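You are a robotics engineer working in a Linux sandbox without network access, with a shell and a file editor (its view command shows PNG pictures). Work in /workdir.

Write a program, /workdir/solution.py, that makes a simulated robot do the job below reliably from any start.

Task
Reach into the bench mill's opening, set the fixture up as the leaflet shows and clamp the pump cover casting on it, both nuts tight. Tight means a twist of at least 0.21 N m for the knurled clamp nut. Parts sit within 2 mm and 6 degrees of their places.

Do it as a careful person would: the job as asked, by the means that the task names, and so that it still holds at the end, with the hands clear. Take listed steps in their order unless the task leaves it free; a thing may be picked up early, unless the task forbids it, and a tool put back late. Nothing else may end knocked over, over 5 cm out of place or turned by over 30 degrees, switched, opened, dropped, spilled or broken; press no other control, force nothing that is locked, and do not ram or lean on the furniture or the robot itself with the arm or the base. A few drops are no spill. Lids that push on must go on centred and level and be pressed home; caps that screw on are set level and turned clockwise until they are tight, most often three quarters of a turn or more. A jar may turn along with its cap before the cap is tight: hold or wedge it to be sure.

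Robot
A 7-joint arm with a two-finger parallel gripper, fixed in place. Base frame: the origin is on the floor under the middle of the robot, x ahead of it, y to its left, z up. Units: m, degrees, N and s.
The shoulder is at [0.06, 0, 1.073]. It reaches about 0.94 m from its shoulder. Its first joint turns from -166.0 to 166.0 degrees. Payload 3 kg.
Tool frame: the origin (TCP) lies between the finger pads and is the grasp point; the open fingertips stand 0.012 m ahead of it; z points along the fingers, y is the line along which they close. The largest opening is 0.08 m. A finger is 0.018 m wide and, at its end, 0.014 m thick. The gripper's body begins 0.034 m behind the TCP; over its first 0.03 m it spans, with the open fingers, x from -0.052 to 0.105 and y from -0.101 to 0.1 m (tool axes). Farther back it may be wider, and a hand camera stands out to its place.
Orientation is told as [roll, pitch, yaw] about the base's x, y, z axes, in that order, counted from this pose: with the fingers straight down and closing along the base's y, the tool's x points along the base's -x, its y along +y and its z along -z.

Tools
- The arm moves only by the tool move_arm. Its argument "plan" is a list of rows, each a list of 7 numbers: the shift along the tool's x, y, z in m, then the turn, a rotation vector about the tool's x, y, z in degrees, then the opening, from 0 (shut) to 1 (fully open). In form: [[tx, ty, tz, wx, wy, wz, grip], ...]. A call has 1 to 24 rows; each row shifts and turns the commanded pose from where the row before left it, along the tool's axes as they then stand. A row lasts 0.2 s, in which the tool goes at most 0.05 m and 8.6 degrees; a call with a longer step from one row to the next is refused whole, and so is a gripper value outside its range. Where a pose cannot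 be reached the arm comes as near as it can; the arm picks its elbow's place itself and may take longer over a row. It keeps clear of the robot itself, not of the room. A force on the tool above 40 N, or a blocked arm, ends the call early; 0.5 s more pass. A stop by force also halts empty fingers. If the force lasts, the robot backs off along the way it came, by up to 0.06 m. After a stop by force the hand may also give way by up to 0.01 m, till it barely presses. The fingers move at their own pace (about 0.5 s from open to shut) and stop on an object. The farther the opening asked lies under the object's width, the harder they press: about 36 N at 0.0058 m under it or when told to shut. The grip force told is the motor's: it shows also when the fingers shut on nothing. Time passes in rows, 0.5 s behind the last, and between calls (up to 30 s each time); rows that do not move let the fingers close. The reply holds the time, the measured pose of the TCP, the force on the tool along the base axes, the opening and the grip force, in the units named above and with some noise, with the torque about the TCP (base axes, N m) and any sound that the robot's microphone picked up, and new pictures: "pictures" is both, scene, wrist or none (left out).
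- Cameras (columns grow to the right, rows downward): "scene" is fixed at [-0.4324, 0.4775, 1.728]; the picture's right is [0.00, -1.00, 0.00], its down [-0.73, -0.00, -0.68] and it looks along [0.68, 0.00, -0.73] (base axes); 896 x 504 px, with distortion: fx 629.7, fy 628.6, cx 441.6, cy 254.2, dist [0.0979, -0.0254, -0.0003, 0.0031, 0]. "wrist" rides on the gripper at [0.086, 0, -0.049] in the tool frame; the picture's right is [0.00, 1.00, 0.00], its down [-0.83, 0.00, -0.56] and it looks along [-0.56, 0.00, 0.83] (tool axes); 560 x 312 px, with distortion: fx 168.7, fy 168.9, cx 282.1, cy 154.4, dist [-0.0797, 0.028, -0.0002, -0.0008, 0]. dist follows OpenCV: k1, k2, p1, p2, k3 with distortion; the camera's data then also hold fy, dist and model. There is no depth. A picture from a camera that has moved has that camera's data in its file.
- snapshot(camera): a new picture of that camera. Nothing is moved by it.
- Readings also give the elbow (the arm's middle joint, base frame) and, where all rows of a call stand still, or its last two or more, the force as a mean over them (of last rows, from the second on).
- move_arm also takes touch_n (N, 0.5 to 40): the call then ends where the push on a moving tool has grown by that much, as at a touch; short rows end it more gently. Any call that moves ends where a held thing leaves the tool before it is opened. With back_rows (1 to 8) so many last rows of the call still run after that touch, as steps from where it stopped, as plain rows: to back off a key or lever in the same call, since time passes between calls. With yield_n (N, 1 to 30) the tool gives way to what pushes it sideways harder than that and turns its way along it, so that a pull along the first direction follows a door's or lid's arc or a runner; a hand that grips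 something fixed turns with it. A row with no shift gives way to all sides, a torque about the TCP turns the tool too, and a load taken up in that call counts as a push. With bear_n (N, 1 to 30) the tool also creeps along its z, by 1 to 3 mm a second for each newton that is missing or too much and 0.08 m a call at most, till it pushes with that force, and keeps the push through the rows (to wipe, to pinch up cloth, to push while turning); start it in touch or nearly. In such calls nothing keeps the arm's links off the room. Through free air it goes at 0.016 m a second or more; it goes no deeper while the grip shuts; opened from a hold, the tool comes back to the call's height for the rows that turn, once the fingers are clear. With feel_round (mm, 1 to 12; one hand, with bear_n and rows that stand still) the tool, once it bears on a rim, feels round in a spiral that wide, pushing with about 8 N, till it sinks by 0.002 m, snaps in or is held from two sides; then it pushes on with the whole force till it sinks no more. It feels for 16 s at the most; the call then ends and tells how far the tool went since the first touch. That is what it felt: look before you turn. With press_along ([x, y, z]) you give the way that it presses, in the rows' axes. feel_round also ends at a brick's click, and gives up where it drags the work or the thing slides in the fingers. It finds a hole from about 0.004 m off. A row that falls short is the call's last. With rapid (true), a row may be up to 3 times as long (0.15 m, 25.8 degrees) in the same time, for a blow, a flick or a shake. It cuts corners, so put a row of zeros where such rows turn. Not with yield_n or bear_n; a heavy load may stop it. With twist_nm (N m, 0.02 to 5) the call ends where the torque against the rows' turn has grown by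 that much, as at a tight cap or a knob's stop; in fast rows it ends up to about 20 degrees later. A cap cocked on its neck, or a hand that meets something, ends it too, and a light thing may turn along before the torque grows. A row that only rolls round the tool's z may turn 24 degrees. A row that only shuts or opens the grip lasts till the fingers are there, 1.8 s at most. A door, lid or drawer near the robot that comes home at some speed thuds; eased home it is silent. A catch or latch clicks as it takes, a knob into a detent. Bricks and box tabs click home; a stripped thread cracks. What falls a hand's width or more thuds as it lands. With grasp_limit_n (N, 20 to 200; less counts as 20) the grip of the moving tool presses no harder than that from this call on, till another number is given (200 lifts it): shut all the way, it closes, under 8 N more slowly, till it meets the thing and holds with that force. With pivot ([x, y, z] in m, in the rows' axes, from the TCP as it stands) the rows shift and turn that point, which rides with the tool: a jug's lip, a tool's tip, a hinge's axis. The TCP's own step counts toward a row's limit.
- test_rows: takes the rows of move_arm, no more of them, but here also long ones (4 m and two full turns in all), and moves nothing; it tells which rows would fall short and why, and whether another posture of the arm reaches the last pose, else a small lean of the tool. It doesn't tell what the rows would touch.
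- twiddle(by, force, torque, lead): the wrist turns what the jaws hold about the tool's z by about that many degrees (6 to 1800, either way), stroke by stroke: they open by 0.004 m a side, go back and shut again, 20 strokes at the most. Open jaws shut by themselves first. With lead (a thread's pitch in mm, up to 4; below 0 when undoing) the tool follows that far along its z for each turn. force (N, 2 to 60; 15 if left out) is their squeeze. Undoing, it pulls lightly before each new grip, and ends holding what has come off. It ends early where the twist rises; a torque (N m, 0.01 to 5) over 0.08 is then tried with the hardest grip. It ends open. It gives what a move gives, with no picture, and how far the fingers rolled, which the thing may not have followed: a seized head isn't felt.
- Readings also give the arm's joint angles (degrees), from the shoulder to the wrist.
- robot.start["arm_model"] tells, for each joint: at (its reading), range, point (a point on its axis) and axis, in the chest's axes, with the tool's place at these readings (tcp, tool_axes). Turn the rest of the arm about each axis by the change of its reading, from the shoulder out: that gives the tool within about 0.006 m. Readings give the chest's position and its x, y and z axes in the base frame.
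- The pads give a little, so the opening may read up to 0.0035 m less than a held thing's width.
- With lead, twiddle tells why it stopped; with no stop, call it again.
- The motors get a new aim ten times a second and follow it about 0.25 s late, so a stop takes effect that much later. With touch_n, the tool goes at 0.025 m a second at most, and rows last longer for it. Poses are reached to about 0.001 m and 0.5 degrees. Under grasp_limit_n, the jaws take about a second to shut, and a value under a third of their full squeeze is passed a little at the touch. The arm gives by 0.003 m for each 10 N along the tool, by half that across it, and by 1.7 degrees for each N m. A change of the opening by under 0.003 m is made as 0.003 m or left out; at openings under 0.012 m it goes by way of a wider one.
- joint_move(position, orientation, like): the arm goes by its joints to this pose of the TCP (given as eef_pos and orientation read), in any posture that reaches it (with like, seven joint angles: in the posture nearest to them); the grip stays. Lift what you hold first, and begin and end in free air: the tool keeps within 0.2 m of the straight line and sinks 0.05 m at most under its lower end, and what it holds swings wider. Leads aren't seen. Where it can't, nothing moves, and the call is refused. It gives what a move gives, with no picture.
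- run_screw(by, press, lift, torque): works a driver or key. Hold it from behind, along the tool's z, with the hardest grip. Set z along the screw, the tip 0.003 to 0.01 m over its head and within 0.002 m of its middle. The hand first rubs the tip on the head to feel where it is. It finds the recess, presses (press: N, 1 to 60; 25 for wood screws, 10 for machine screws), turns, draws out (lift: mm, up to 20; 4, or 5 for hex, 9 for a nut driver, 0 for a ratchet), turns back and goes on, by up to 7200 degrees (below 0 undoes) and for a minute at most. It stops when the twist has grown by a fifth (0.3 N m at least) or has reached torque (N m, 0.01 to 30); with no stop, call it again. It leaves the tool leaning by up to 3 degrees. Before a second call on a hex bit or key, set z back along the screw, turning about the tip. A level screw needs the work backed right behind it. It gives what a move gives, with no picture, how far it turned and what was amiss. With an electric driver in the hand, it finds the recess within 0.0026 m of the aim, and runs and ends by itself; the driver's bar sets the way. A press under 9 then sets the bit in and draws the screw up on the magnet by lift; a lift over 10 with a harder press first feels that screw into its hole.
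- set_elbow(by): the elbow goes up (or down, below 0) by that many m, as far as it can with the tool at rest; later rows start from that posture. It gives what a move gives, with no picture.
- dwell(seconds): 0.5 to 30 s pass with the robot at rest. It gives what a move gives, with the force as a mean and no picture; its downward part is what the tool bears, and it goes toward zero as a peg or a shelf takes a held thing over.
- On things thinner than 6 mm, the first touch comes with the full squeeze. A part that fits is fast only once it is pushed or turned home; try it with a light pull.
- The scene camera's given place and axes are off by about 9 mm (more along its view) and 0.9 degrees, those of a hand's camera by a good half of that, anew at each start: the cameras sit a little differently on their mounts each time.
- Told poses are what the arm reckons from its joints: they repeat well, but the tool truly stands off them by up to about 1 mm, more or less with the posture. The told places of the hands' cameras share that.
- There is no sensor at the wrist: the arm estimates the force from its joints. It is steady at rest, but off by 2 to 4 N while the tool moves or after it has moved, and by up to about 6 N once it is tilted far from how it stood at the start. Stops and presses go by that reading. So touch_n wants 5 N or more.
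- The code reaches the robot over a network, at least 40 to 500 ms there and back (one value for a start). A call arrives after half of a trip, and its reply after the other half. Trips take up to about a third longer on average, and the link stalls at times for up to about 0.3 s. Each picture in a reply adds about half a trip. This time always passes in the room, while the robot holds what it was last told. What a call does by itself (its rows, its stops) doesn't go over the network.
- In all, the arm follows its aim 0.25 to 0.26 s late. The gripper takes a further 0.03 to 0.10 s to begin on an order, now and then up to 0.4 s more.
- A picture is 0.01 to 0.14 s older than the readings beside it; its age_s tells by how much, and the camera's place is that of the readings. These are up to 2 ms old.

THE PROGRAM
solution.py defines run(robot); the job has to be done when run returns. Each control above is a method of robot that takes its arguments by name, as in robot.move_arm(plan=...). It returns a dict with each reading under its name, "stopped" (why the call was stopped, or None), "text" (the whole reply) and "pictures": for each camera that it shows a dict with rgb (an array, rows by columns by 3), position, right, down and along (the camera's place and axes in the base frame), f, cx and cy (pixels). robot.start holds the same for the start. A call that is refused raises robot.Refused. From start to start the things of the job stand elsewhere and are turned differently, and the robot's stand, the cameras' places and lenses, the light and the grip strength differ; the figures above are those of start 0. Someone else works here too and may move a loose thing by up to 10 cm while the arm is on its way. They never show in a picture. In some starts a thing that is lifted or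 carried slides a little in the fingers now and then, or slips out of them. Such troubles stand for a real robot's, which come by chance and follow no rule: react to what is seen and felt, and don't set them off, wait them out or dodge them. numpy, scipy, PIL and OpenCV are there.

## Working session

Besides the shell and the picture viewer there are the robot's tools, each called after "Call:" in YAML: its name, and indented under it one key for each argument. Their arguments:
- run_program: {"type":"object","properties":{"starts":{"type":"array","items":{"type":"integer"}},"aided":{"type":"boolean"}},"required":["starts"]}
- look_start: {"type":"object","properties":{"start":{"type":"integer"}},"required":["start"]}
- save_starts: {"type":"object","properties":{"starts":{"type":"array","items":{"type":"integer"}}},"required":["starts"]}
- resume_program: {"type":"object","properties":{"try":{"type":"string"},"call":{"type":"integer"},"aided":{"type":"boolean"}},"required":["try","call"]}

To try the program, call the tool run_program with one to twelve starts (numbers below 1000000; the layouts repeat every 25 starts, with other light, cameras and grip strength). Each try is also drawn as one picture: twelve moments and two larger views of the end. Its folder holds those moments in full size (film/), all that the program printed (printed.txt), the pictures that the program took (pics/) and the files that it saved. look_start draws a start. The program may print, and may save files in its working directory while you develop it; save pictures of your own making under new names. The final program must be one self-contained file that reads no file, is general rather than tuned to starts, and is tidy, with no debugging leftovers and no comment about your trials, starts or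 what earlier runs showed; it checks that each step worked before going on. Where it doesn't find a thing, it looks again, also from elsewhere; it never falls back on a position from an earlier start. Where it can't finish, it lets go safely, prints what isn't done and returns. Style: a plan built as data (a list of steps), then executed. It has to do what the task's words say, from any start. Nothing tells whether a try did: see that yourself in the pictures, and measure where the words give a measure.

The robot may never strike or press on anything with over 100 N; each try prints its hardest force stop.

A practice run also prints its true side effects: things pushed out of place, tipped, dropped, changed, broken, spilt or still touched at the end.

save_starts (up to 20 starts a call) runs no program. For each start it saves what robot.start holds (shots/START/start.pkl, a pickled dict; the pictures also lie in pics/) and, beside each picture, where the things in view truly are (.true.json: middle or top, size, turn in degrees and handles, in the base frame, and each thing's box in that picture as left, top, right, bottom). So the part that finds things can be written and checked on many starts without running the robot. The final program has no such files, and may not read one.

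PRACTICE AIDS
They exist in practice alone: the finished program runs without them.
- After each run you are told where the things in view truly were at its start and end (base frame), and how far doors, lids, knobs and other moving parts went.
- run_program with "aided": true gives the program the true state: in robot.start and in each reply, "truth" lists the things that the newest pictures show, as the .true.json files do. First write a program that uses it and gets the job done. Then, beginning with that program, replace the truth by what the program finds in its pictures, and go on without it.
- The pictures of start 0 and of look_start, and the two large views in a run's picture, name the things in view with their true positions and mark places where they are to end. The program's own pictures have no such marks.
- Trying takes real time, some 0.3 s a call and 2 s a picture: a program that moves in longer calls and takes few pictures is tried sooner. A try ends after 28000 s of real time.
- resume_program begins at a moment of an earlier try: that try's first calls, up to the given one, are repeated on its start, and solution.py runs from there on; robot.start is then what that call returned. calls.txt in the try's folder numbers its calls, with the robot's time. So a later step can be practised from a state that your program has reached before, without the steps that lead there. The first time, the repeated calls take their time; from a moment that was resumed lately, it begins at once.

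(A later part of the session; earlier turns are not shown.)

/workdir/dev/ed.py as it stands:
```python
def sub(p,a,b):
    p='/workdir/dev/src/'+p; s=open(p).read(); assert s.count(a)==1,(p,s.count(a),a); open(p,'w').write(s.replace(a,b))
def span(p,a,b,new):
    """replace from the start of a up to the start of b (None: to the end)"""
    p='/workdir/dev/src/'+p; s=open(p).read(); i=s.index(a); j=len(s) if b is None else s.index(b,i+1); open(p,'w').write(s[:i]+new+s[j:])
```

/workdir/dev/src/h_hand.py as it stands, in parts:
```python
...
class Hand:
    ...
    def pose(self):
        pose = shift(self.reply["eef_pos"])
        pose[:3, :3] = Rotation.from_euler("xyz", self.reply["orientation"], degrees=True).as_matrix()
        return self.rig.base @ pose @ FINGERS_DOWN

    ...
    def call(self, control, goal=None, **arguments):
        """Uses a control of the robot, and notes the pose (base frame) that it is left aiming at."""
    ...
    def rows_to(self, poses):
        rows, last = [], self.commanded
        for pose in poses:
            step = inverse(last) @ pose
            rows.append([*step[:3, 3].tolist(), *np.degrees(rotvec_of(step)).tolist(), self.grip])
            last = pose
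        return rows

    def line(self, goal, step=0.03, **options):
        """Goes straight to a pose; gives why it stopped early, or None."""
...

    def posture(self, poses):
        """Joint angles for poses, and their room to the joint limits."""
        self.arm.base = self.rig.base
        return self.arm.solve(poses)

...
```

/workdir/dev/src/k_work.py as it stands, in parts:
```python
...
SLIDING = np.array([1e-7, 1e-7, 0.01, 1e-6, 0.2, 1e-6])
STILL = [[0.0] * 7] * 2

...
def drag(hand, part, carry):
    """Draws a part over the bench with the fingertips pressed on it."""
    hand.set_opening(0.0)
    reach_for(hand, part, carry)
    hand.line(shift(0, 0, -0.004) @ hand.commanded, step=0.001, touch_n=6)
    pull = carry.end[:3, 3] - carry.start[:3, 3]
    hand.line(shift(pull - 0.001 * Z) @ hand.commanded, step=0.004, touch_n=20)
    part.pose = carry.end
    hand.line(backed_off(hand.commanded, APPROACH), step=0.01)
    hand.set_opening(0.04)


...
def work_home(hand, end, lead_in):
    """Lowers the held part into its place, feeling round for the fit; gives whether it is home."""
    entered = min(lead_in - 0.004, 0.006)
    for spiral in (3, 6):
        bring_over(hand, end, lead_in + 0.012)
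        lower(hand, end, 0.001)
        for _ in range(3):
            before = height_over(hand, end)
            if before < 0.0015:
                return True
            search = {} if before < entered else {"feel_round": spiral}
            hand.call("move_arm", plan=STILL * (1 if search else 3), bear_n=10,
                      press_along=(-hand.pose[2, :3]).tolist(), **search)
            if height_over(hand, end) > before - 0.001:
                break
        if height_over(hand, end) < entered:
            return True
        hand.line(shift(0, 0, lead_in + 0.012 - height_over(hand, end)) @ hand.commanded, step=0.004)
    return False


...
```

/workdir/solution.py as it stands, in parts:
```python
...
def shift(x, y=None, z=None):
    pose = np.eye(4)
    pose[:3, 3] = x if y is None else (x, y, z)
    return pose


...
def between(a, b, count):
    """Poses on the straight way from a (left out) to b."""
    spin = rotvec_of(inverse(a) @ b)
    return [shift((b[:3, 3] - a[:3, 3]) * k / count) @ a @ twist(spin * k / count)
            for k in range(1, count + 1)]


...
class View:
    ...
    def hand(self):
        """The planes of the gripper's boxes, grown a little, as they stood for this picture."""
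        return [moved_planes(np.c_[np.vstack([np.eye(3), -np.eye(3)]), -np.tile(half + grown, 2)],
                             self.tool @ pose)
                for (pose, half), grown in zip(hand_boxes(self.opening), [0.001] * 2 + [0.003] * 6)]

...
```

```bash
cd /workdir/dev; ./lg 017 0 175 150 | grep -v "^[0-9]* J" | head -120
```

```text
   # STEP right strap clamp cpu 0.01
   # plan strap clamp [106.67,-235.66,736.0] 0.0 0.57 None
   # tidy True 10.34 0.0 True
8 {plan: 1} p=[87.6,-316.2,772.0] o=[-0.1,33.8,-99.9] F=[-1.6,1.6,3.1] gap=0.0 
11 {plan: 24,touch_n: 10} p=[87.8,-249.2,806.7] o=[-0.1,-34.1,108.5] F=[-1.7,0.1,4.0] gap=0.0 
12 {plan: 1,touch_n: 10} p=[87.7,-249.0,801.3] o=[-0.1,-34.1,108.5] F=[-1.6,-0.4,3.6] gap=0.0 
   # last 1.0 0.57 1.52
14 {plan: 1,touch_n: 8} p=[88.0,-248.2,781.4] o=[-0.0,-34.2,108.5] F=[-1.1,0.0,3.3] gap=0.0 
15 {plan: 9,touch_n: 7} p=[87.9,-248.5,756.7] o=[-0.1,-34.1,108.5] F=[-1.9,-0.6,5.9] gap=0.0 
16 {plan: 5,touch_n: 6} p=[88.0,-248.6,756.7] o=[0.0,-34.1,108.5] F=[-1.9,-0.6,4.6] gap=0.0 STOP 4 touch
17 {plan: 19,touch_n: 20} p=[59.4,-318.3,755.7] o=[-0.1,-34.1,108.5] F=[-1.4,0.7,1.6] gap=0.0 
18 {plan: 5} p=[58.8,-317.8,800.2] o=[0.0,-34.1,108.5] F=[-1.1,0.1,1.7] gap=0.0 
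19 {plan: 1} p=[59.0,-317.9,800.5] o=[-0.1,-34.1,108.5] F=[-1.1,0.1,1.7] gap=40.1 
   # PRINT right strap clamp: the strap clamp is no longer where it was
27 {plan: 1} p=[75.2,-312.7,794.2] o=[-0.0,-15.0,40.2] F=[1.5,-0.1,0.8] gap=40.1 
28 {plan: 7,touch_n: 15} p=[75.2,-312.8,824.0] o=[-0.1,-15.0,40.2] F=[1.1,0.4,0.1] gap=40.1 
   # stock nut[-242,-285]/180/1.00 nut[-124,-419]/0/1.00 washer[-161,350]/0/1.00 washer[-162,290]/0/1.00 clamp[106,-235]/0/0.65
   # plan strap clamp [106.28,-236.33,736.0] 0.0 0.58 None
   # tidy True 10.4 0.0 True
72 {plan: 1} p=[108.7,-274.3,779.6] o=[0.2,33.9,-80.0] F=[-2.4,1.3,3.3] gap=0.0 
   # last 1.0 0.59 1.87
77 {plan: 1,touch_n: 8} p=[83.9,-248.8,782.3] o=[0.1,-34.0,78.3] F=[-1.3,0.8,3.1] gap=0.0 
78 {plan: 9,touch_n: 7} p=[83.7,-249.4,757.4] o=[0.1,-34.0,78.4] F=[-1.2,1.2,3.7] gap=0.0 
79 {plan: 5,touch_n: 6} p=[83.8,-249.6,757.0] o=[0.1,-34.0,78.3] F=[-1.3,1.0,4.4] gap=0.0 STOP 5 touch
80 {plan: 19,touch_n: 20} p=[56.5,-318.0,756.3] o=[0.1,-34.0,78.3] F=[-0.1,0.5,2.6] gap=0.0 
81 {plan: 5} p=[56.1,-318.5,800.4] o=[0.1,-34.0,78.3] F=[-1.6,0.0,2.3] gap=0.0 
82 {plan: 1} p=[56.5,-317.8,800.6] o=[0.1,-34.0,78.7] F=[-2.0,-0.1,2.8] gap=40.1 
   # PRINT right strap clamp: the strap clamp is no longer where it was
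90 {plan: 1} p=[73.4,-306.2,778.6] o=[0.0,17.0,-79.9] F=[0.4,0.4,2.1] gap=40.1 
91 {plan: 6,touch_n: 15} p=[72.7,-306.0,808.7] o=[-0.0,16.9,-79.9] F=[1.1,0.8,-0.3] gap=40.1 
   # stock nut[-242,-285]/180/1.00 nut[-124,-419]/0/1.00 washer[-161,350]/0/1.00 washer[-162,290]/0/1.00 clamp[105,-237]/0/0.48
   # plan strap clamp [104.77,-237.68,736.0] 0.0 0.57 None
   # tidy None None None True
136 {plan: 1} p=[94.1,-274.8,779.2] o=[-0.1,34.1,-100.2] F=[-0.6,0.4,2.9] gap=0.0 
140 {plan: 24,touch_n: 10} p=[84.4,-249.5,801.1] o=[0.3,-16.9,94.1] F=[-1.6,1.8,0.4] gap=0.0 
   # last 1.0 0.6 1.49
142 {plan: 1,touch_n: 8} p=[84.7,-248.2,781.4] o=[0.3,-16.9,94.1] F=[-0.1,-0.1,1.4] gap=0.0 
143 {plan: 9,touch_n: 7} p=[84.3,-248.0,756.1] o=[0.2,-16.8,94.1] F=[-1.4,1.8,6.3] gap=0.0 
144 {plan: 4,touch_n: 6} p=[84.4,-248.2,756.1] o=[0.3,-16.9,94.1] F=[-1.2,1.2,4.5] gap=0.0 STOP 4 touch
145 {plan: 19,touch_n: 20} p=[54.6,-318.0,755.3] o=[0.2,-16.9,94.1] F=[0.1,0.7,3.2] gap=0.0 
146 {plan: 5} p=[54.9,-317.7,799.8] o=[0.3,-16.9,94.1] F=[-1.7,0.7,1.6] gap=0.0 
147 {plan: 1} p=[55.1,-317.8,800.2] o=[0.3,-16.9,94.1] F=[-1.8,0.7,1.6] gap=40.1 
   # PRINT right strap clamp: the strap clamp is no longer where it was
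152 {plan: 1} p=[73.2,-314.5,794.0] o=[0.1,-14.8,39.9] F=[0.6,1.0,2.2] gap=40.1 
153 {plan: 7,touch_n: 15} p=[73.2,-314.7,823.4] o=[0.1,-14.8,39.9] F=[0.4,0.4,0.5] gap=40.1 
```

```bash
cd /workdir/dev; python - <<'E'
from ed import *
span('k_work.py','''    hand.line(shift(0, 0, -0.004) @ hand.commanded, step=0.001, touch_n=6)''','    part.pose = carry.end\n    hand.line(backed','''    hand.press(plan=STILL * 4)
    pulled = shift(carry.end[:3, 3] - carry.start[:3, 3]) @ hand.commanded
    hand.press(plan=hand.rows_to(between(hand.commanded, pulled, 24)))
''')
sub('k_work.py','''            search = {} if before < entered else {"feel_round": spiral}
            hand.call("move_arm", plan=STILL * (1 if search else 3), bear_n=10,
                      press_along=(-hand.pose[2, :3]).tolist(), **search)
''','''            if before < entered:
                hand.press(plan=STILL * 3)
            else:
                hand.press(plan=STILL, feel_round=spiral)
''')
sub('k_work.py','''STILL = [[0.0] * 7] * 2''','''STILL = [[0.0] * 7] * 2''')
sub('h_hand.py','''    def posture(self, poses):''','''    def press(self, **options):
        """Moves with the tool bearing straight down."""
        return self.call("move_arm", bear_n=10, press_along=(-self.pose[2, :3]).tolist(), **options)

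    def posture(self, poses):''')
E
./res 015_start108 "right strap" 1; echo "ATTEMPTS=1" >> ../solution.py
```

```text
try 015_start108 call 280
```

Call:
resume_program:
  try: "015_start108"
  call: 280
  aided: true

```text
start 108: the program ran to its end; ended at 562 s after 47 calls; force stops 0; side effects: none; picture: runs/018_start108/film.png
truly, at the start (base frame, m): brass rest pad middle [0.069, 0.83, 0.742], turned 75.0 degrees; brass rest pad middle [-0.002, 0.563, 0.742], turned -98.0 degrees; brass rest pad middle [0.055, 0.711, 0.742], turned 47.0 degrees; locating pin middle [0.209, 0.383, 0.75], turned -121.0 degrees; heel post middle [0.172, 0.397, 0.75], turned -118.0 degrees; strap clamp middle [0.656, 0.381, 0.736], turned 63.0 degrees; thick washer middle [0.052, 0.603, 0.755], turned 45.0 degrees; locating pin middle [0.148, 0.79, 0.75], turned 55.0 degrees; heel post middle [0.054, 0.762, 0.75], turned -125.0 degrees; strap clamp middle [0.669, 0.126, 0.744], turned -57.0 degrees; thick washer middle [0.094, 0.561, 0.755], turned 45.0 degrees; pump cover casting middle [0.715, 0.281, 0.745], turned 141.0 degrees; knurled clamp nut middle [0.623, 0.087, 0.739], turned 112.0 degrees; knurled clamp nut middle [0.446, 0.098, 0.739], turned 81.0 degrees
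truly, at the end (base frame, m): locating pin middle [0.364, 0.472, 0.846], turned 98.0 degrees; strap clamp middle [0.476, 0.408, 0.863], turned -45.0 degrees; thick washer middle [0.052, 0.603, 0.755], turned 45.0 degrees; locating pin middle [0.414, 0.421, 0.846], turned 47.0 degrees; heel post middle [0.496, 0.389, 0.845], turned -23.0 degrees; thick washer middle [0.094, 0.561, 0.755], turned 45.0 degrees; pump cover casting middle [0.408, 0.466, 0.864], turned -45.0 degrees; knurled clamp nut middle [0.623, 0.087, 0.739], turned 112.0 degrees; knurled clamp nut middle [0.446, 0.098, 0.739], turned 81.0 degrees; parts board middle [0.558, 0.16, 0.737], turned -33.0 degrees; aluminium billet middle [0.762, 0.409, 0.742], turned -50.0 degrees; aluminium billet middle [0.826, 0.359, 0.745], turned -43.0 degrees; parts board middle [0.133, 0.642, 0.743], turned -45.0 degrees; aluminium billet middle [0.844, 0.448, 0.74], turned -36.0 degrees
```

```bash
cd /workdir/dev; ./lg 018 0 175 190 | grep -v "^[0-9]* J" | head -60; grep -A1 bear_n ../runs/018*/calls.log | grep mean | cut -c1-200
```

```text
   # STEP right strap clamp cpu 0.0
   # plan strap clamp [106.55,-235.56,736.0] 0.0 0.59 None
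   # tidy True 10.93 0.0 True
8 {plan: 1} p=[88.0,-315.9,771.9] o=[-0.1,34.2,-100.0] F=[-1.0,1.3,3.5] gap=0.0 
11 {plan: 24,touch_n: 10} p=[87.4,-249.3,806.3] o=[0.1,-34.0,108.4] F=[-1.9,1.5,3.0] gap=0.0 
12 {plan: 1,touch_n: 10} p=[87.7,-248.3,801.2] o=[0.1,-33.9,108.4] F=[-2.6,1.3,3.8] gap=0.0 
   # last 1.0 0.6 1.84
14 {plan: 1,touch_n: 8} p=[87.1,-248.2,781.3] o=[0.1,-34.0,108.4] F=[-2.3,0.4,1.6] gap=0.0 
15 {plan: 9,touch_n: 7} p=[87.5,-248.8,757.0] o=[0.1,-33.9,108.4] F=[-0.4,0.1,3.8] gap=0.0 
16 {bear_n: 10,pa,plan: 8} p=[88.0,-249.1,756.6] o=[-0.1,-33.9,108.5] F=[-1.8,1.2,10.5] gap=0.0 
17 {bear_n: 10,pa,plan: 24} p=[62.3,-316.7,756.8] o=[-0.2,-33.9,108.6] F=[-0.2,4.7,8.8] gap=0.0 
      
18 {plan: 5} p=[60.1,-318.5,796.4] o=[-0.2,-33.9,108.6] F=[-1.8,0.7,2.3] gap=0.0 
19 {plan: 1} p=[60.2,-318.5,796.6] o=[-0.3,-33.9,108.6] F=[-1.8,0.6,2.6] gap=40.1 
   # plan strap clamp [81.03,-302.0,736.0] 0.0 0.66 7.3
27 {plan: 1} p=[75.4,-312.5,794.3] o=[0.0,-15.2,40.1] F=[0.1,0.8,0.5] gap=37.0 
30 {plan: 8,touch_n: 10} p=[53.1,-311.7,792.1] o=[0.0,-19.8,18.8] F=[2.3,2.3,2.2] gap=37.0 
   # last 1.0 0.75 0.21
32 {plan: 1,touch_n: 8} p=[53.0,-311.3,772.1] o=[0.0,-19.8,18.8] F=[1.3,0.7,2.5] gap=37.0 
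33 {plan: 9,touch_n: 7} p=[52.2,-311.6,747.6] o=[0.0,-19.8,18.8] F=[-0.5,0.1,4.2] gap=37.0 
34 {plan: 1} p=[52.2,-311.6,747.7] o=[-0.0,-19.8,18.7] F=[-0.8,0.1,4.4] gap=23.8 
35 {plan: 3} p=[51.9,-311.7,776.5] o=[0.0,-19.6,18.8] F=[0.6,-0.4,-0.5] gap=23.8 
36 {plan: 4} p=[52.5,-311.3,825.1] o=[0.0,-19.7,18.8] F=[0.6,0.1,-0.2] gap=23.8 
   # hold strap clamp 0.32 0.31 -1.0 -1.46
   # truehold [1.06,0.76,-0.3] tilt 0 believed 0.24 
42 {plan: 1,touch_n: 8} p=[-0.1,-56.5,919.9] o=[-0.0,-19.7,-89.9] F=[0.3,-1.0,0.7] gap=23.8 
43 {plan: 24,touch_n: 6} p=[-0.1,-56.6,905.8] o=[0.2,-19.9,-90.1] F=[0.1,-0.5,-1.1] gap=23.8 STOP 11 touch
44 {bear_n: 10,pa,plan: 2,feel_round: 3} p=[-1.5,-58.9,874.5] o=[0.6,-19.5,-90.0] F=[0.6,0.3,-2.3] gap=23.5 STOP 2: it sank and bears again,or is held from two sides
45 {plan: 1} p=[-1.5,-59.1,874.7] o=[0.6,-19.5,-90.0] F=[-0.6,-0.1,-0.6] gap=36.5 
46 {plan: 5} p=[-2.1,-59.1,919.4] o=[0.6,-19.5,-90.0] F=[-0.4,2.4,-0.7] gap=36.5 
   # seat strap clamp 0.57 2.07 0.31
      mean force: [-2.08, -0.58, 9.48]
      mean force: [0.43, -1.95, 4.72] | the tool went since the first touch: [-0.0001, -0.0022, -0.0002] | stopped in row 2: it sank and bears again, or is held from two sides; the commanded pose is n
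```

```bash
cd /workdir; ls; ls dev dev/src; wc -l dev/src/*.py
```

```text
dev
pics
runs
shots
solution.py
start0
v
dev:
__pycache__
ba0.py
base.py
build.py
cal.py
coarse.py
ds.py
ed.py
geo0.py
geo1.py
he4.pkl
he7.pkl
lay.py
lg
lib.py
off.py
pics.py
pindata.pkl
res
sheet.py
src
stations.pkl
t_cal.py
t_det.py
t_end.py
t_fit.py
t_geo.py
t_hold.py
t_ik.py
t_near.py
t_pin.py
t_pin2.py
t_pin3.py
t_pindata.py
t_rect.py
t_rough.py
t_rough2.py
t_shape.py
x_collect.py
x_e1.py
x_e2.py
x_e3.py
x_log.py
x_res.py
x_run.py
x_shape.py

dev/src:
a_head.py
b_model.py
c_geom.py
d_arm.py
e_world.py
f_camera.py
g_shapes.py
g_vision.py
h_hand.py
i_stock.py
j_grasp.py
k_work.py
l_job.py
   18 dev/src/a_head.py
   24 dev/src/b_model.py
  110 dev/src/c_geom.py
   85 dev/src/d_arm.py
  170 dev/src/e_world.py
  207 dev/src/f_camera.py
  127 dev/src/g_shapes.py
  284 dev/src/g_vision.py
  261 dev/src/h_hand.py
   75 dev/src/i_stock.py
  261 dev/src/j_grasp.py
  174 dev/src/k_work.py
  185 dev/src/l_job.py
 1981 total
```

```bash
cd /workdir/dev; cat src/a_head.py src/b_model.py src/c_geom.py src/d_arm.py src/e_world.py
```

```text
"""Sets up the pump cover fixture in the bench mill and clamps the casting on it.

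All poses are 4 x 4 matrices in the station frame: its origin is on the floor under
the point midway between the fixture's studs, x points into the mill, y to the left.
A part's own frame has its origin in the middle of its foot and z along its axis.
"""
from contextlib import suppress
from dataclasses import dataclass, field
from functools import cached_property, lru_cache
from itertools import product

import cv2
import numpy as np
from scipy import ndimage
from scipy.optimize import least_squares
from scipy.spatial import ConvexHull, cKDTree
from scipy.spatial.transform import Rotation

# ---------------------------------------------------------------- the station

BENCH_Z, BOARD_Z, LIP_Z, PLATE_Z, STUD_TOP = 0.730, 0.745, 0.790, 0.835, 0.8895
BENCH_FRONT, BENCH_RIGHT = -0.257, -0.43
MILL_FRONT, MILL_SIDE, WALL = -0.155, 0.205, 0.010
MILL_LEVELS = [((MILL_FRONT, 0.5), MILL_SIDE, LIP_Z), ((-0.096, 0.08), 0.172, 0.815),
               ((-0.076, 0.06), 0.146, PLATE_Z)]
WALL_PROFILE = [(-0.155, 0.73), (-0.155, 0.804), (0.085, 0.861), (0.14, 0.97), (0.17, 1.2), (0.17, 1.6)]
LEAFLET_FOOT = [(0.205, 0.245), (0.105, 0.655)]
LEAFLET_RISE = (0.130, 0.032, 0.275)
PAD_HOLES = [(0.0, 0.051), (0.0, -0.051), (-0.045, 0.0)]
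PIN_HOLES = [(-0.036, 0.036), (-0.036, -0.036)]
POST_HOLES = [(0.0, 0.116), (0.0, -0.116)]
STUDS = [(0.0, 0.086), (0.0, -0.086)]
RINGS = np.array([(x, y, PLATE_Z + 0.0007) for x, y in PAD_HOLES + PIN_HOLES + POST_HOLES])
RING_RADII = (0.0053, 0.011)
WASHER_PEGS = [(-0.0856, 0.03, 0.023), (-0.0856, -0.03, 0.023)]

# ---------------------------------------------------------------- the robot

STRAIGHT_ELBOW = 28.0
FULL_OPENING, SHUT = 0.08, 0.003
FINGERTIP = 0.012

# ---------------------------------------------------------------- geometry

X, Y, Z = np.eye(3)
FINGERS_DOWN = np.diag([-1.0, 1.0, -1.0, 1.0])
SQUARE = np.array([(1, 1), (1, -1), (-1, -1), (-1, 1)])


class Trouble(Exception):
    """A step went wrong in a way that a fresh look may mend."""


class Lost(Trouble):
    """A part is not where it was believed to be, or has not been found at all."""

    def __init__(self, message, part=None):
        super().__init__(message)
        self.part = part


class GiveUp(Exception):
    """The job cannot be finished."""


def unit(v):
    v = np.asarray(v, float)
    return v / np.maximum(np.linalg.norm(v, axis=-1, keepdims=True), 1e-12)


def shift(x, y=None, z=None):
    pose = np.eye(4)
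    pose[:3, 3] = x if y is None else (x, y, z)
    return pose


def turn(axis, degrees):
    return twist(np.radians(degrees) * unit(axis))


def twist(rotvec):
    pose = np.eye(4)
    pose[:3, :3] = cv2.Rodrigues(np.asarray(rotvec, float))[0]
    return pose


def inverse(pose):
    out = np.eye(4)
    out[:3, :3] = pose[:3, :3].T
    out[:3, 3] = -pose[:3, :3].T @ pose[:3, 3]
    return out


def apply(pose, points):
    return np.asarray(points, float) @ pose[:3, :3].T + pose[:3, 3]


def rotvec_of(pose):
    return Rotation.from_matrix(pose[:3, :3]).as_rotvec()


def angle_between(a, b):
    return float(np.degrees(np.arccos(np.clip(unit(a) @ unit(b), -1, 1))))


def lean_of(pose):
    """How far a part's axis leans from upright, in degrees."""
    return angle_between(pose[:3, 2], Z)


def heading_of(v):
    return float(np.degrees(np.arctan2(v[1], v[0])))


def gap_between(a, b):
    """Distance and angle from one pose to another."""
    step = inverse(a) @ b
    return np.linalg.norm(step[:3, 3]), np.degrees(np.linalg.norm(rotvec_of(step)))


def between(a, b, count):
    """Poses on the straight way from a (left out) to b."""
    spin = rotvec_of(inverse(a) @ b)
    return [shift((b[:3, 3] - a[:3, 3]) * k / count) @ a @ twist(spin * k / count)
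            for k in range(1, count + 1)]


def hand_at(point, yaw=0.0, pitch=0.0):
    """Fingers down at a point; a positive pitch raises the hand camera's side."""
    return shift(point) @ turn(Z, yaw) @ turn(Y, pitch) @ FINGERS_DOWN


def circle(radius, z=0.0, count=24, centre=(0.0, 0.0)):
    a = np.arange(count) * 2 * np.pi / count
    return np.c_[centre[0] + radius * np.cos(a), centre[1] + radius * np.sin(a),
                 np.full(count, z)]


def along_path(corners, step, closed=False):
    """Points at most a step apart along a polyline."""
    corners = np.asarray(corners, float)
    ends = np.roll(corners, -1, 0) if closed else corners[1:]
    runs = [np.linspace(a, b, int(np.linalg.norm(b - a) / step) + 1, endpoint=False)
            for a, b in zip(corners, ends)]
    return np.vstack(runs + ([] if closed else [corners[-1:]]))


def box_distance(points, centre, half):
    d = np.abs(points - centre) - half
    return np.sqrt((np.maximum(d, 0) ** 2).sum(-1)) + np.minimum(d.max(-1), 0)


# ---------------------------------------------------------------- the arm's model

class Arm:
    """Kinematics and a model of spheres for the links, from the robot's arm model."""

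    def __init__(self, start):
        model = start["arm_model"]
        self.chest = shift(start["chest position"])
        self.chest[:3, :3] = np.array(start["chest axes"]).T
        self.zero = np.array(model["at"], float)
        self.low, self.high = np.array(model["range"], float).T
        self.points = np.array(model["point"], float)
        self.axes = unit(model["axis"])
        self.tool = shift(model["tcp"])
        self.tool[:3, :3] = Rotation.from_matrix(np.array(model["tool_axes"]).T).as_matrix()
        self.base = np.eye(4)
        elbow, wrist, across = self.points[3], self.points[5], self.axes[5]
        spheres = [(3, elbow, 0.1), (4, wrist, 0.058), (4, wrist + 0.07 * across, 0.06)]
        spheres += [(3, elbow + (wrist - elbow) * k, 0.09) for k in (0.2, 0.4)]
        spheres += [(4, elbow + (wrist - elbow) * k + 0.05 * across, 0.065) for k in (0.6, 0.8)]
        spheres += [(5, apply(self.tool, [0, 0, -z]), 0.05) for z in (0.15, 0.18, 0.21, 0.24)]
        self.sphere_links, self.sphere_centres, self.radii = map(np.array, zip(*spheres))

    @property
    def shoulder(self):
        return apply(self.base @ self.chest, self.points[0])

    def links(self, joints):
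        """For each posture, how each link has moved from the model's readings."""
        angles = np.radians(np.atleast_2d(joints) - self.zero)
        out = np.zeros((len(angles), 7, 4, 4))
        chain = self.base @ self.chest
        for j, (axis, point) in enumerate(zip(self.axes, self.points)):
            cross = np.cross(np.eye(3), axis)
            a = angles[:, j, None, None]
            step = np.tile(np.eye(4), (len(angles), 1, 1))
            step[:, :3, :3] += np.sin(a) * cross + (1 - np.cos(a)) * cross @ cross
            step[:, :3, 3] = point - step[:, :3, :3] @ point
            out[:, j] = chain = chain @ step
        return out

    def tools(self, joints):
        return self.links(joints)[:, 6] @ self.tool

    def spheres(self, joints):
        links = self.links(joints)[:, self.sphere_links]
        return np.einsum("nsij,sj->nsi", links[..., :3, :3], self.sphere_centres) + links[..., :3, 3]

    def first_guess(self, poses):
        local = inverse(self.base @ self.chest) @ poses
        flange = local[:, :3, 3] - 0.15 * local[:, :3, 2] - self.points[0]
        swing = np.degrees(np.arctan2(flange[:, 1], flange[:, 0]))
        yaw = np.degrees(np.arctan2(-local[:, 0, 1], local[:, 1, 1]))
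        middle = (self.low[6] + self.high[6]) / 2
        guess = np.tile([0.0, 20, 0, 120, 0, 45, 0], (len(poses), 1))
        guess[:, 0] = swing
        guess[:, 6] = (swing - yaw - middle + 180) % 360 - 180 + middle
        return guess

    def solve(self, poses, guess=None, rounds=40):
        """Elbow-up joint angles for tool poses, and each one's room to its joint limits."""
        poses = np.asarray(poses).reshape(-1, 4, 4)
        joints = self.first_guess(poses) if guess is None else np.tile(guess, (len(poses), 1))
        weight = np.array([1, 1, 1, 0.3, 0.3, 0.3])
        for k in range(rounds + 1):
            links = self.links(joints)
            tool = links[:, 6] @ self.tool
            spin = Rotation.from_matrix(poses[:, :3, :3] @ tool[:, :3, :3].swapaxes(1, 2))
            error = np.c_[poses[:, :3, 3] - tool[:, :3, 3], spin.as_rotvec()] * weight
            if k == rounds:
                break
            axes = np.einsum("njab,jb->nja", links[..., :3, :3], self.axes)
            points = np.einsum("njab,jb->nja", links[..., :3, :3], self.points) + links[..., :3, 3]
            jacobian = np.dstack([np.cross(axes, tool[:, None, :3, 3] - points), axes]) * weight
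            wish = np.radians(joints) * [0, 0, -0.5, 0, -0.1, 0, 0] * (k < rounds - 8)
            square = jacobian.swapaxes(1, 2) @ jacobian + 2e-4 * np.eye(6)
            rest = error - np.einsum("nja,nj->na", jacobian, wish)
            step = np.degrees(wish + (jacobian @ np.linalg.solve(square, rest[..., None]))[..., 0])
            step *= np.minimum(1, 15 / (np.abs(step).max(1, keepdims=True) + 1e-9))
            joints = np.clip(joints + step, self.low, self.high)
        room = np.minimum(joints - self.low, self.high - joints)
        room[:, 3] = np.minimum(room[:, 3], joints[:, 3] - STRAIGHT_ELBOW)
        return joints, np.where(np.linalg.norm(error, axis=1) < 0.001, room.min(1), -1.0)


# ---------------------------------------------------------------- what is in the way

def hull_planes(corners):
    """Rows (normal, offset) of a convex solid, negative inside."""
    return np.unique(ConvexHull(corners).equations.round(7), axis=0)


class Solids:
    """Convex solids, each given by its planes."""

    def __init__(self, solids):
        self.each = list(solids)
        self.planes = np.vstack(self.each).astype(np.float32)
        self.firsts = np.cumsum([0] + [len(planes) for planes in self.each[:-1]])

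    def heights(self, points):
        return self.planes[:, :3] @ np.float32(points).reshape(-1, 3).T + self.planes[:, 3:]

    def largest(self, values):
        return np.array([v.max(0) for v in np.split(values, self.firsts[1:])])

    def distance(self, points):
        """From points to the nearest solid; negative inside."""
        return self.largest(self.heights(points)).min(0).reshape(np.shape(points)[:-1])

    def hide(self, eye, points):
        """For each point, whether the straight line to it from the eye cuts a solid."""
        near, far = self.heights(eye) + 0.0002, self.heights(points) + 0.0002
        crossing = near / np.where(near == far, 1e-9, near - far)
        enters = np.where(near > 0, np.where(far < 0, crossing, 2), 0)
        leaves = np.where((near <= 0) & (far > 0), crossing, 1)
        return (self.largest(enters) < -self.largest(-leaves)).any(0)


def moved_planes(planes, pose):
    return planes @ inverse(pose)


def box_corners(xs, ys, zs):
    return np.array([(x, y, z) for x in xs for y in ys for z in zs])


def box_edges(centre, half, step):
    corners = box_corners((-1, 1), (-1, 1), (-1, 1))
    pairs = [(a, b) for a in corners for b in corners if (b - a).sum() == 2 == abs(b - a).sum()]
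    return np.vstack([along_path([centre + a * half, centre + b * half], step) for a, b in pairs])


def hand_boxes(opening):
    """The gripper as boxes (pose, half sizes) in the tool frame; the finger pads come first."""
    g = opening / 2
    spans = [((-0.009, 0.009), (s * g, s * (g + 0.0145)), (-0.007, FINGERTIP)) for s in (1, -1)]
    spans += [((-0.0105, 0.0105), (s * (g + a), s * (g + b)), zs) for s in (1, -1) for a, b, zs in
              [(0.009, 0.021, (-0.015, -0.006)), (0.012, 0.0265, (-0.036, -0.015))]]
    spans += [((-0.021, 0.021), (-0.101, 0.101), (-0.055, -0.034)),
              ((-0.027, 0.027), (-0.104, 0.104), (-0.080, -0.055)),
              ((-0.032, 0.032), (-0.104, 0.104), (-0.115, -0.080)),
              ((-0.053, -0.020), (-0.018, 0.018), (-0.093, -0.0435)),
              ((-0.042, 0.042), (-0.090, 0.090), (-0.155, -0.115)),
              ((0.030, 0.075), (-0.007, 0.007), (-0.112, -0.080))]
    boxes = [(shift(np.mean(s, 1)), np.abs(np.diff(s)[:, 0]) / 2) for s in spans]
    return boxes + [(shift(0.099, 0, -0.074) @ turn(Y, -34), np.array([0.0135, 0.016, 0.016]))]


@lru_cache(maxsize=None)
def hand_points(opening):
    return np.unique(np.vstack([apply(pose, box_edges(0, half, 0.03))
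                                for pose, half in hand_boxes(opening)]).round(5), axis=0)


class World:
    """The furniture as convex solids, the boards, and the parts as last seen.

    Mirages are matches of parts that turned out not to be there when the fingers closed.
    """

    def __init__(self):
        self.boards = []
        self.parts = []
        self.mirages = []
        self.surveys = 0
        solids = [box_corners((BENCH_FRONT, 0.6), (-1.5, 0.9), (0.6, BENCH_Z)),
                  box_corners((0.5, 0.6), (-1.5, 1.5), (0.0, 2.0)),
                  box_corners((0.185, 0.5), (-0.41, -0.235), (BENCH_Z, 0.765))]
        self.fixed = [hull_planes(corners)
                      for corners in solids + self.mill_solids() + [self.leaflet_solid()]]
        rims = [along_path([(x, s * y, z) for x, z in WALL_PROFILE[:5]], 0.006)
                for s in (1, -1) for y in (MILL_SIDE, MILL_SIDE - WALL)]
        rims.append(along_path([(MILL_FRONT, s * MILL_SIDE, LIP_Z) for s in (1, -1)], 0.006))
        rims += [circle(0.004, z, 6, xy) for xy in STUDS for z in np.arange(STUD_TOP, PLATE_Z, -0.006)]
        self.rims = np.vstack(rims)
        self.rebuild()

    @staticmethod
    def mill_solids():
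        sides = (-MILL_SIDE, MILL_SIDE)
        solids = [box_corners(xs, (-y, y), (BENCH_Z, z)) for xs, y, z in MILL_LEVELS]
        solids.append(box_corners((0.17, 0.5), sides, (0.93, 1.6)))
        solids += [np.vstack([circle(0.004, z, 6, xy) for z in (PLATE_Z, STUD_TOP)]) for xy in STUDS]
        for s in (1, -1):
            for edge in (WALL_PROFILE[:3], WALL_PROFILE[2:5]):
                outline = edge + [(0.5, edge[-1][1]), (0.5, BENCH_Z), (edge[0][0], BENCH_Z)]
                solids.append(np.array([(x, s * y, z) for x, z in outline
                                        for y in (MILL_SIDE, MILL_SIDE - WALL)]))
        return solids

    @staticmethod
    def leaflet_solid():
        foot = np.c_[LEAFLET_FOOT, [BENCH_Z] * 2] - 0.01 * X
        return np.vstack([foot, foot + LEAFLET_RISE, foot + np.multiply(LEAFLET_RISE, (2, 2, 0))])

    def rebuild(self):
        """Takes in the boards' present poses."""
        self.solids = Solids(self.fixed + [board.planes()[0] for board in self.boards])
        self.pegs = [apply(board.pose, peg) for board in self.boards if board.shape is LEFT_BOARD
                     for peg in WASHER_PEGS]
        self.edges = np.vstack([self.rims] + [board.points() for board in self.boards]
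                               + [peg + circle(0.004, 0.004, 6) for peg in self.pegs])

    def distance(self, points):
        return self.solids.distance(points)

    def floor_under(self, points):
        """Height of the level surface under each point."""
        x, y = np.moveaxis(np.asarray(points)[..., :2], -1, 0)
        z = np.full(x.shape, BENCH_Z)
        for board in self.boards:
            z[board.distance(np.stack([x, y, np.full(x.shape, BOARD_Z - 0.005)], -1)) < 0] = BOARD_Z
        for xs, half_width, height in MILL_LEVELS:
            z[(x > xs[0]) & (x < xs[1]) & (np.abs(y) < half_width)] = height
        return z

    def cloud(self, without=()):
        return np.vstack([self.edges] + [p.points() for p in self.parts if p not in without])

    def hand_room(self, poses, opening, without=(), reach=0.03):
        """For each tool pose, the gripper's distance from everything, capped at reach."""
        poses = np.asarray(poses).reshape(-1, 4, 4)
        own = hand_points(round(opening, 3))
        room = self.distance(own @ poses[:, :3, :3].swapaxes(1, 2) + poses[:, None, :3, 3]).min(1)
        room = np.minimum(room, reach)
        cloud = self.cloud(without)
        for k in np.flatnonzero(room > 0):
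            room[k] = min(room[k], hand_distance(apply(inverse(poses[k]), cloud), opening, reach))
        return room

    def part_room(self, part, poses, without=()):
        """For each pose of a part, its distance from the furniture and the other parts."""
        poses = np.asarray(poses).reshape(-1, 4, 4)
        points = part.shape.points @ poses[:, :3, :3].swapaxes(1, 2) + poses[:, None, :3, 3]
        others = cKDTree(self.cloud((part, *without))).query(points, distance_upper_bound=0.05)[0]
        return np.minimum(self.distance(points), others - 0.002).min(1)


@lru_cache(maxsize=None)
def stacked_hand_boxes(opening):
    poses, halves = zip(*hand_boxes(opening))
    return np.array([inverse(p) for p in poses]), np.array(halves)[:, None]


def hand_distance(points, opening, reach):
    """Least distance from points in the tool frame to the gripper."""
    near = points[box_distance(points, (0.034, 0, -0.072), (0.088, 0.104, 0.084)) < reach]
    if not len(near):
        return reach
    frames, halves = stacked_hand_boxes(round(opening, 3))
    local = near @ frames[:, :3, :3].swapaxes(1, 2) + frames[:, None, :3, 3]
    return min(reach, box_distance(local, 0, halves).min())
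```

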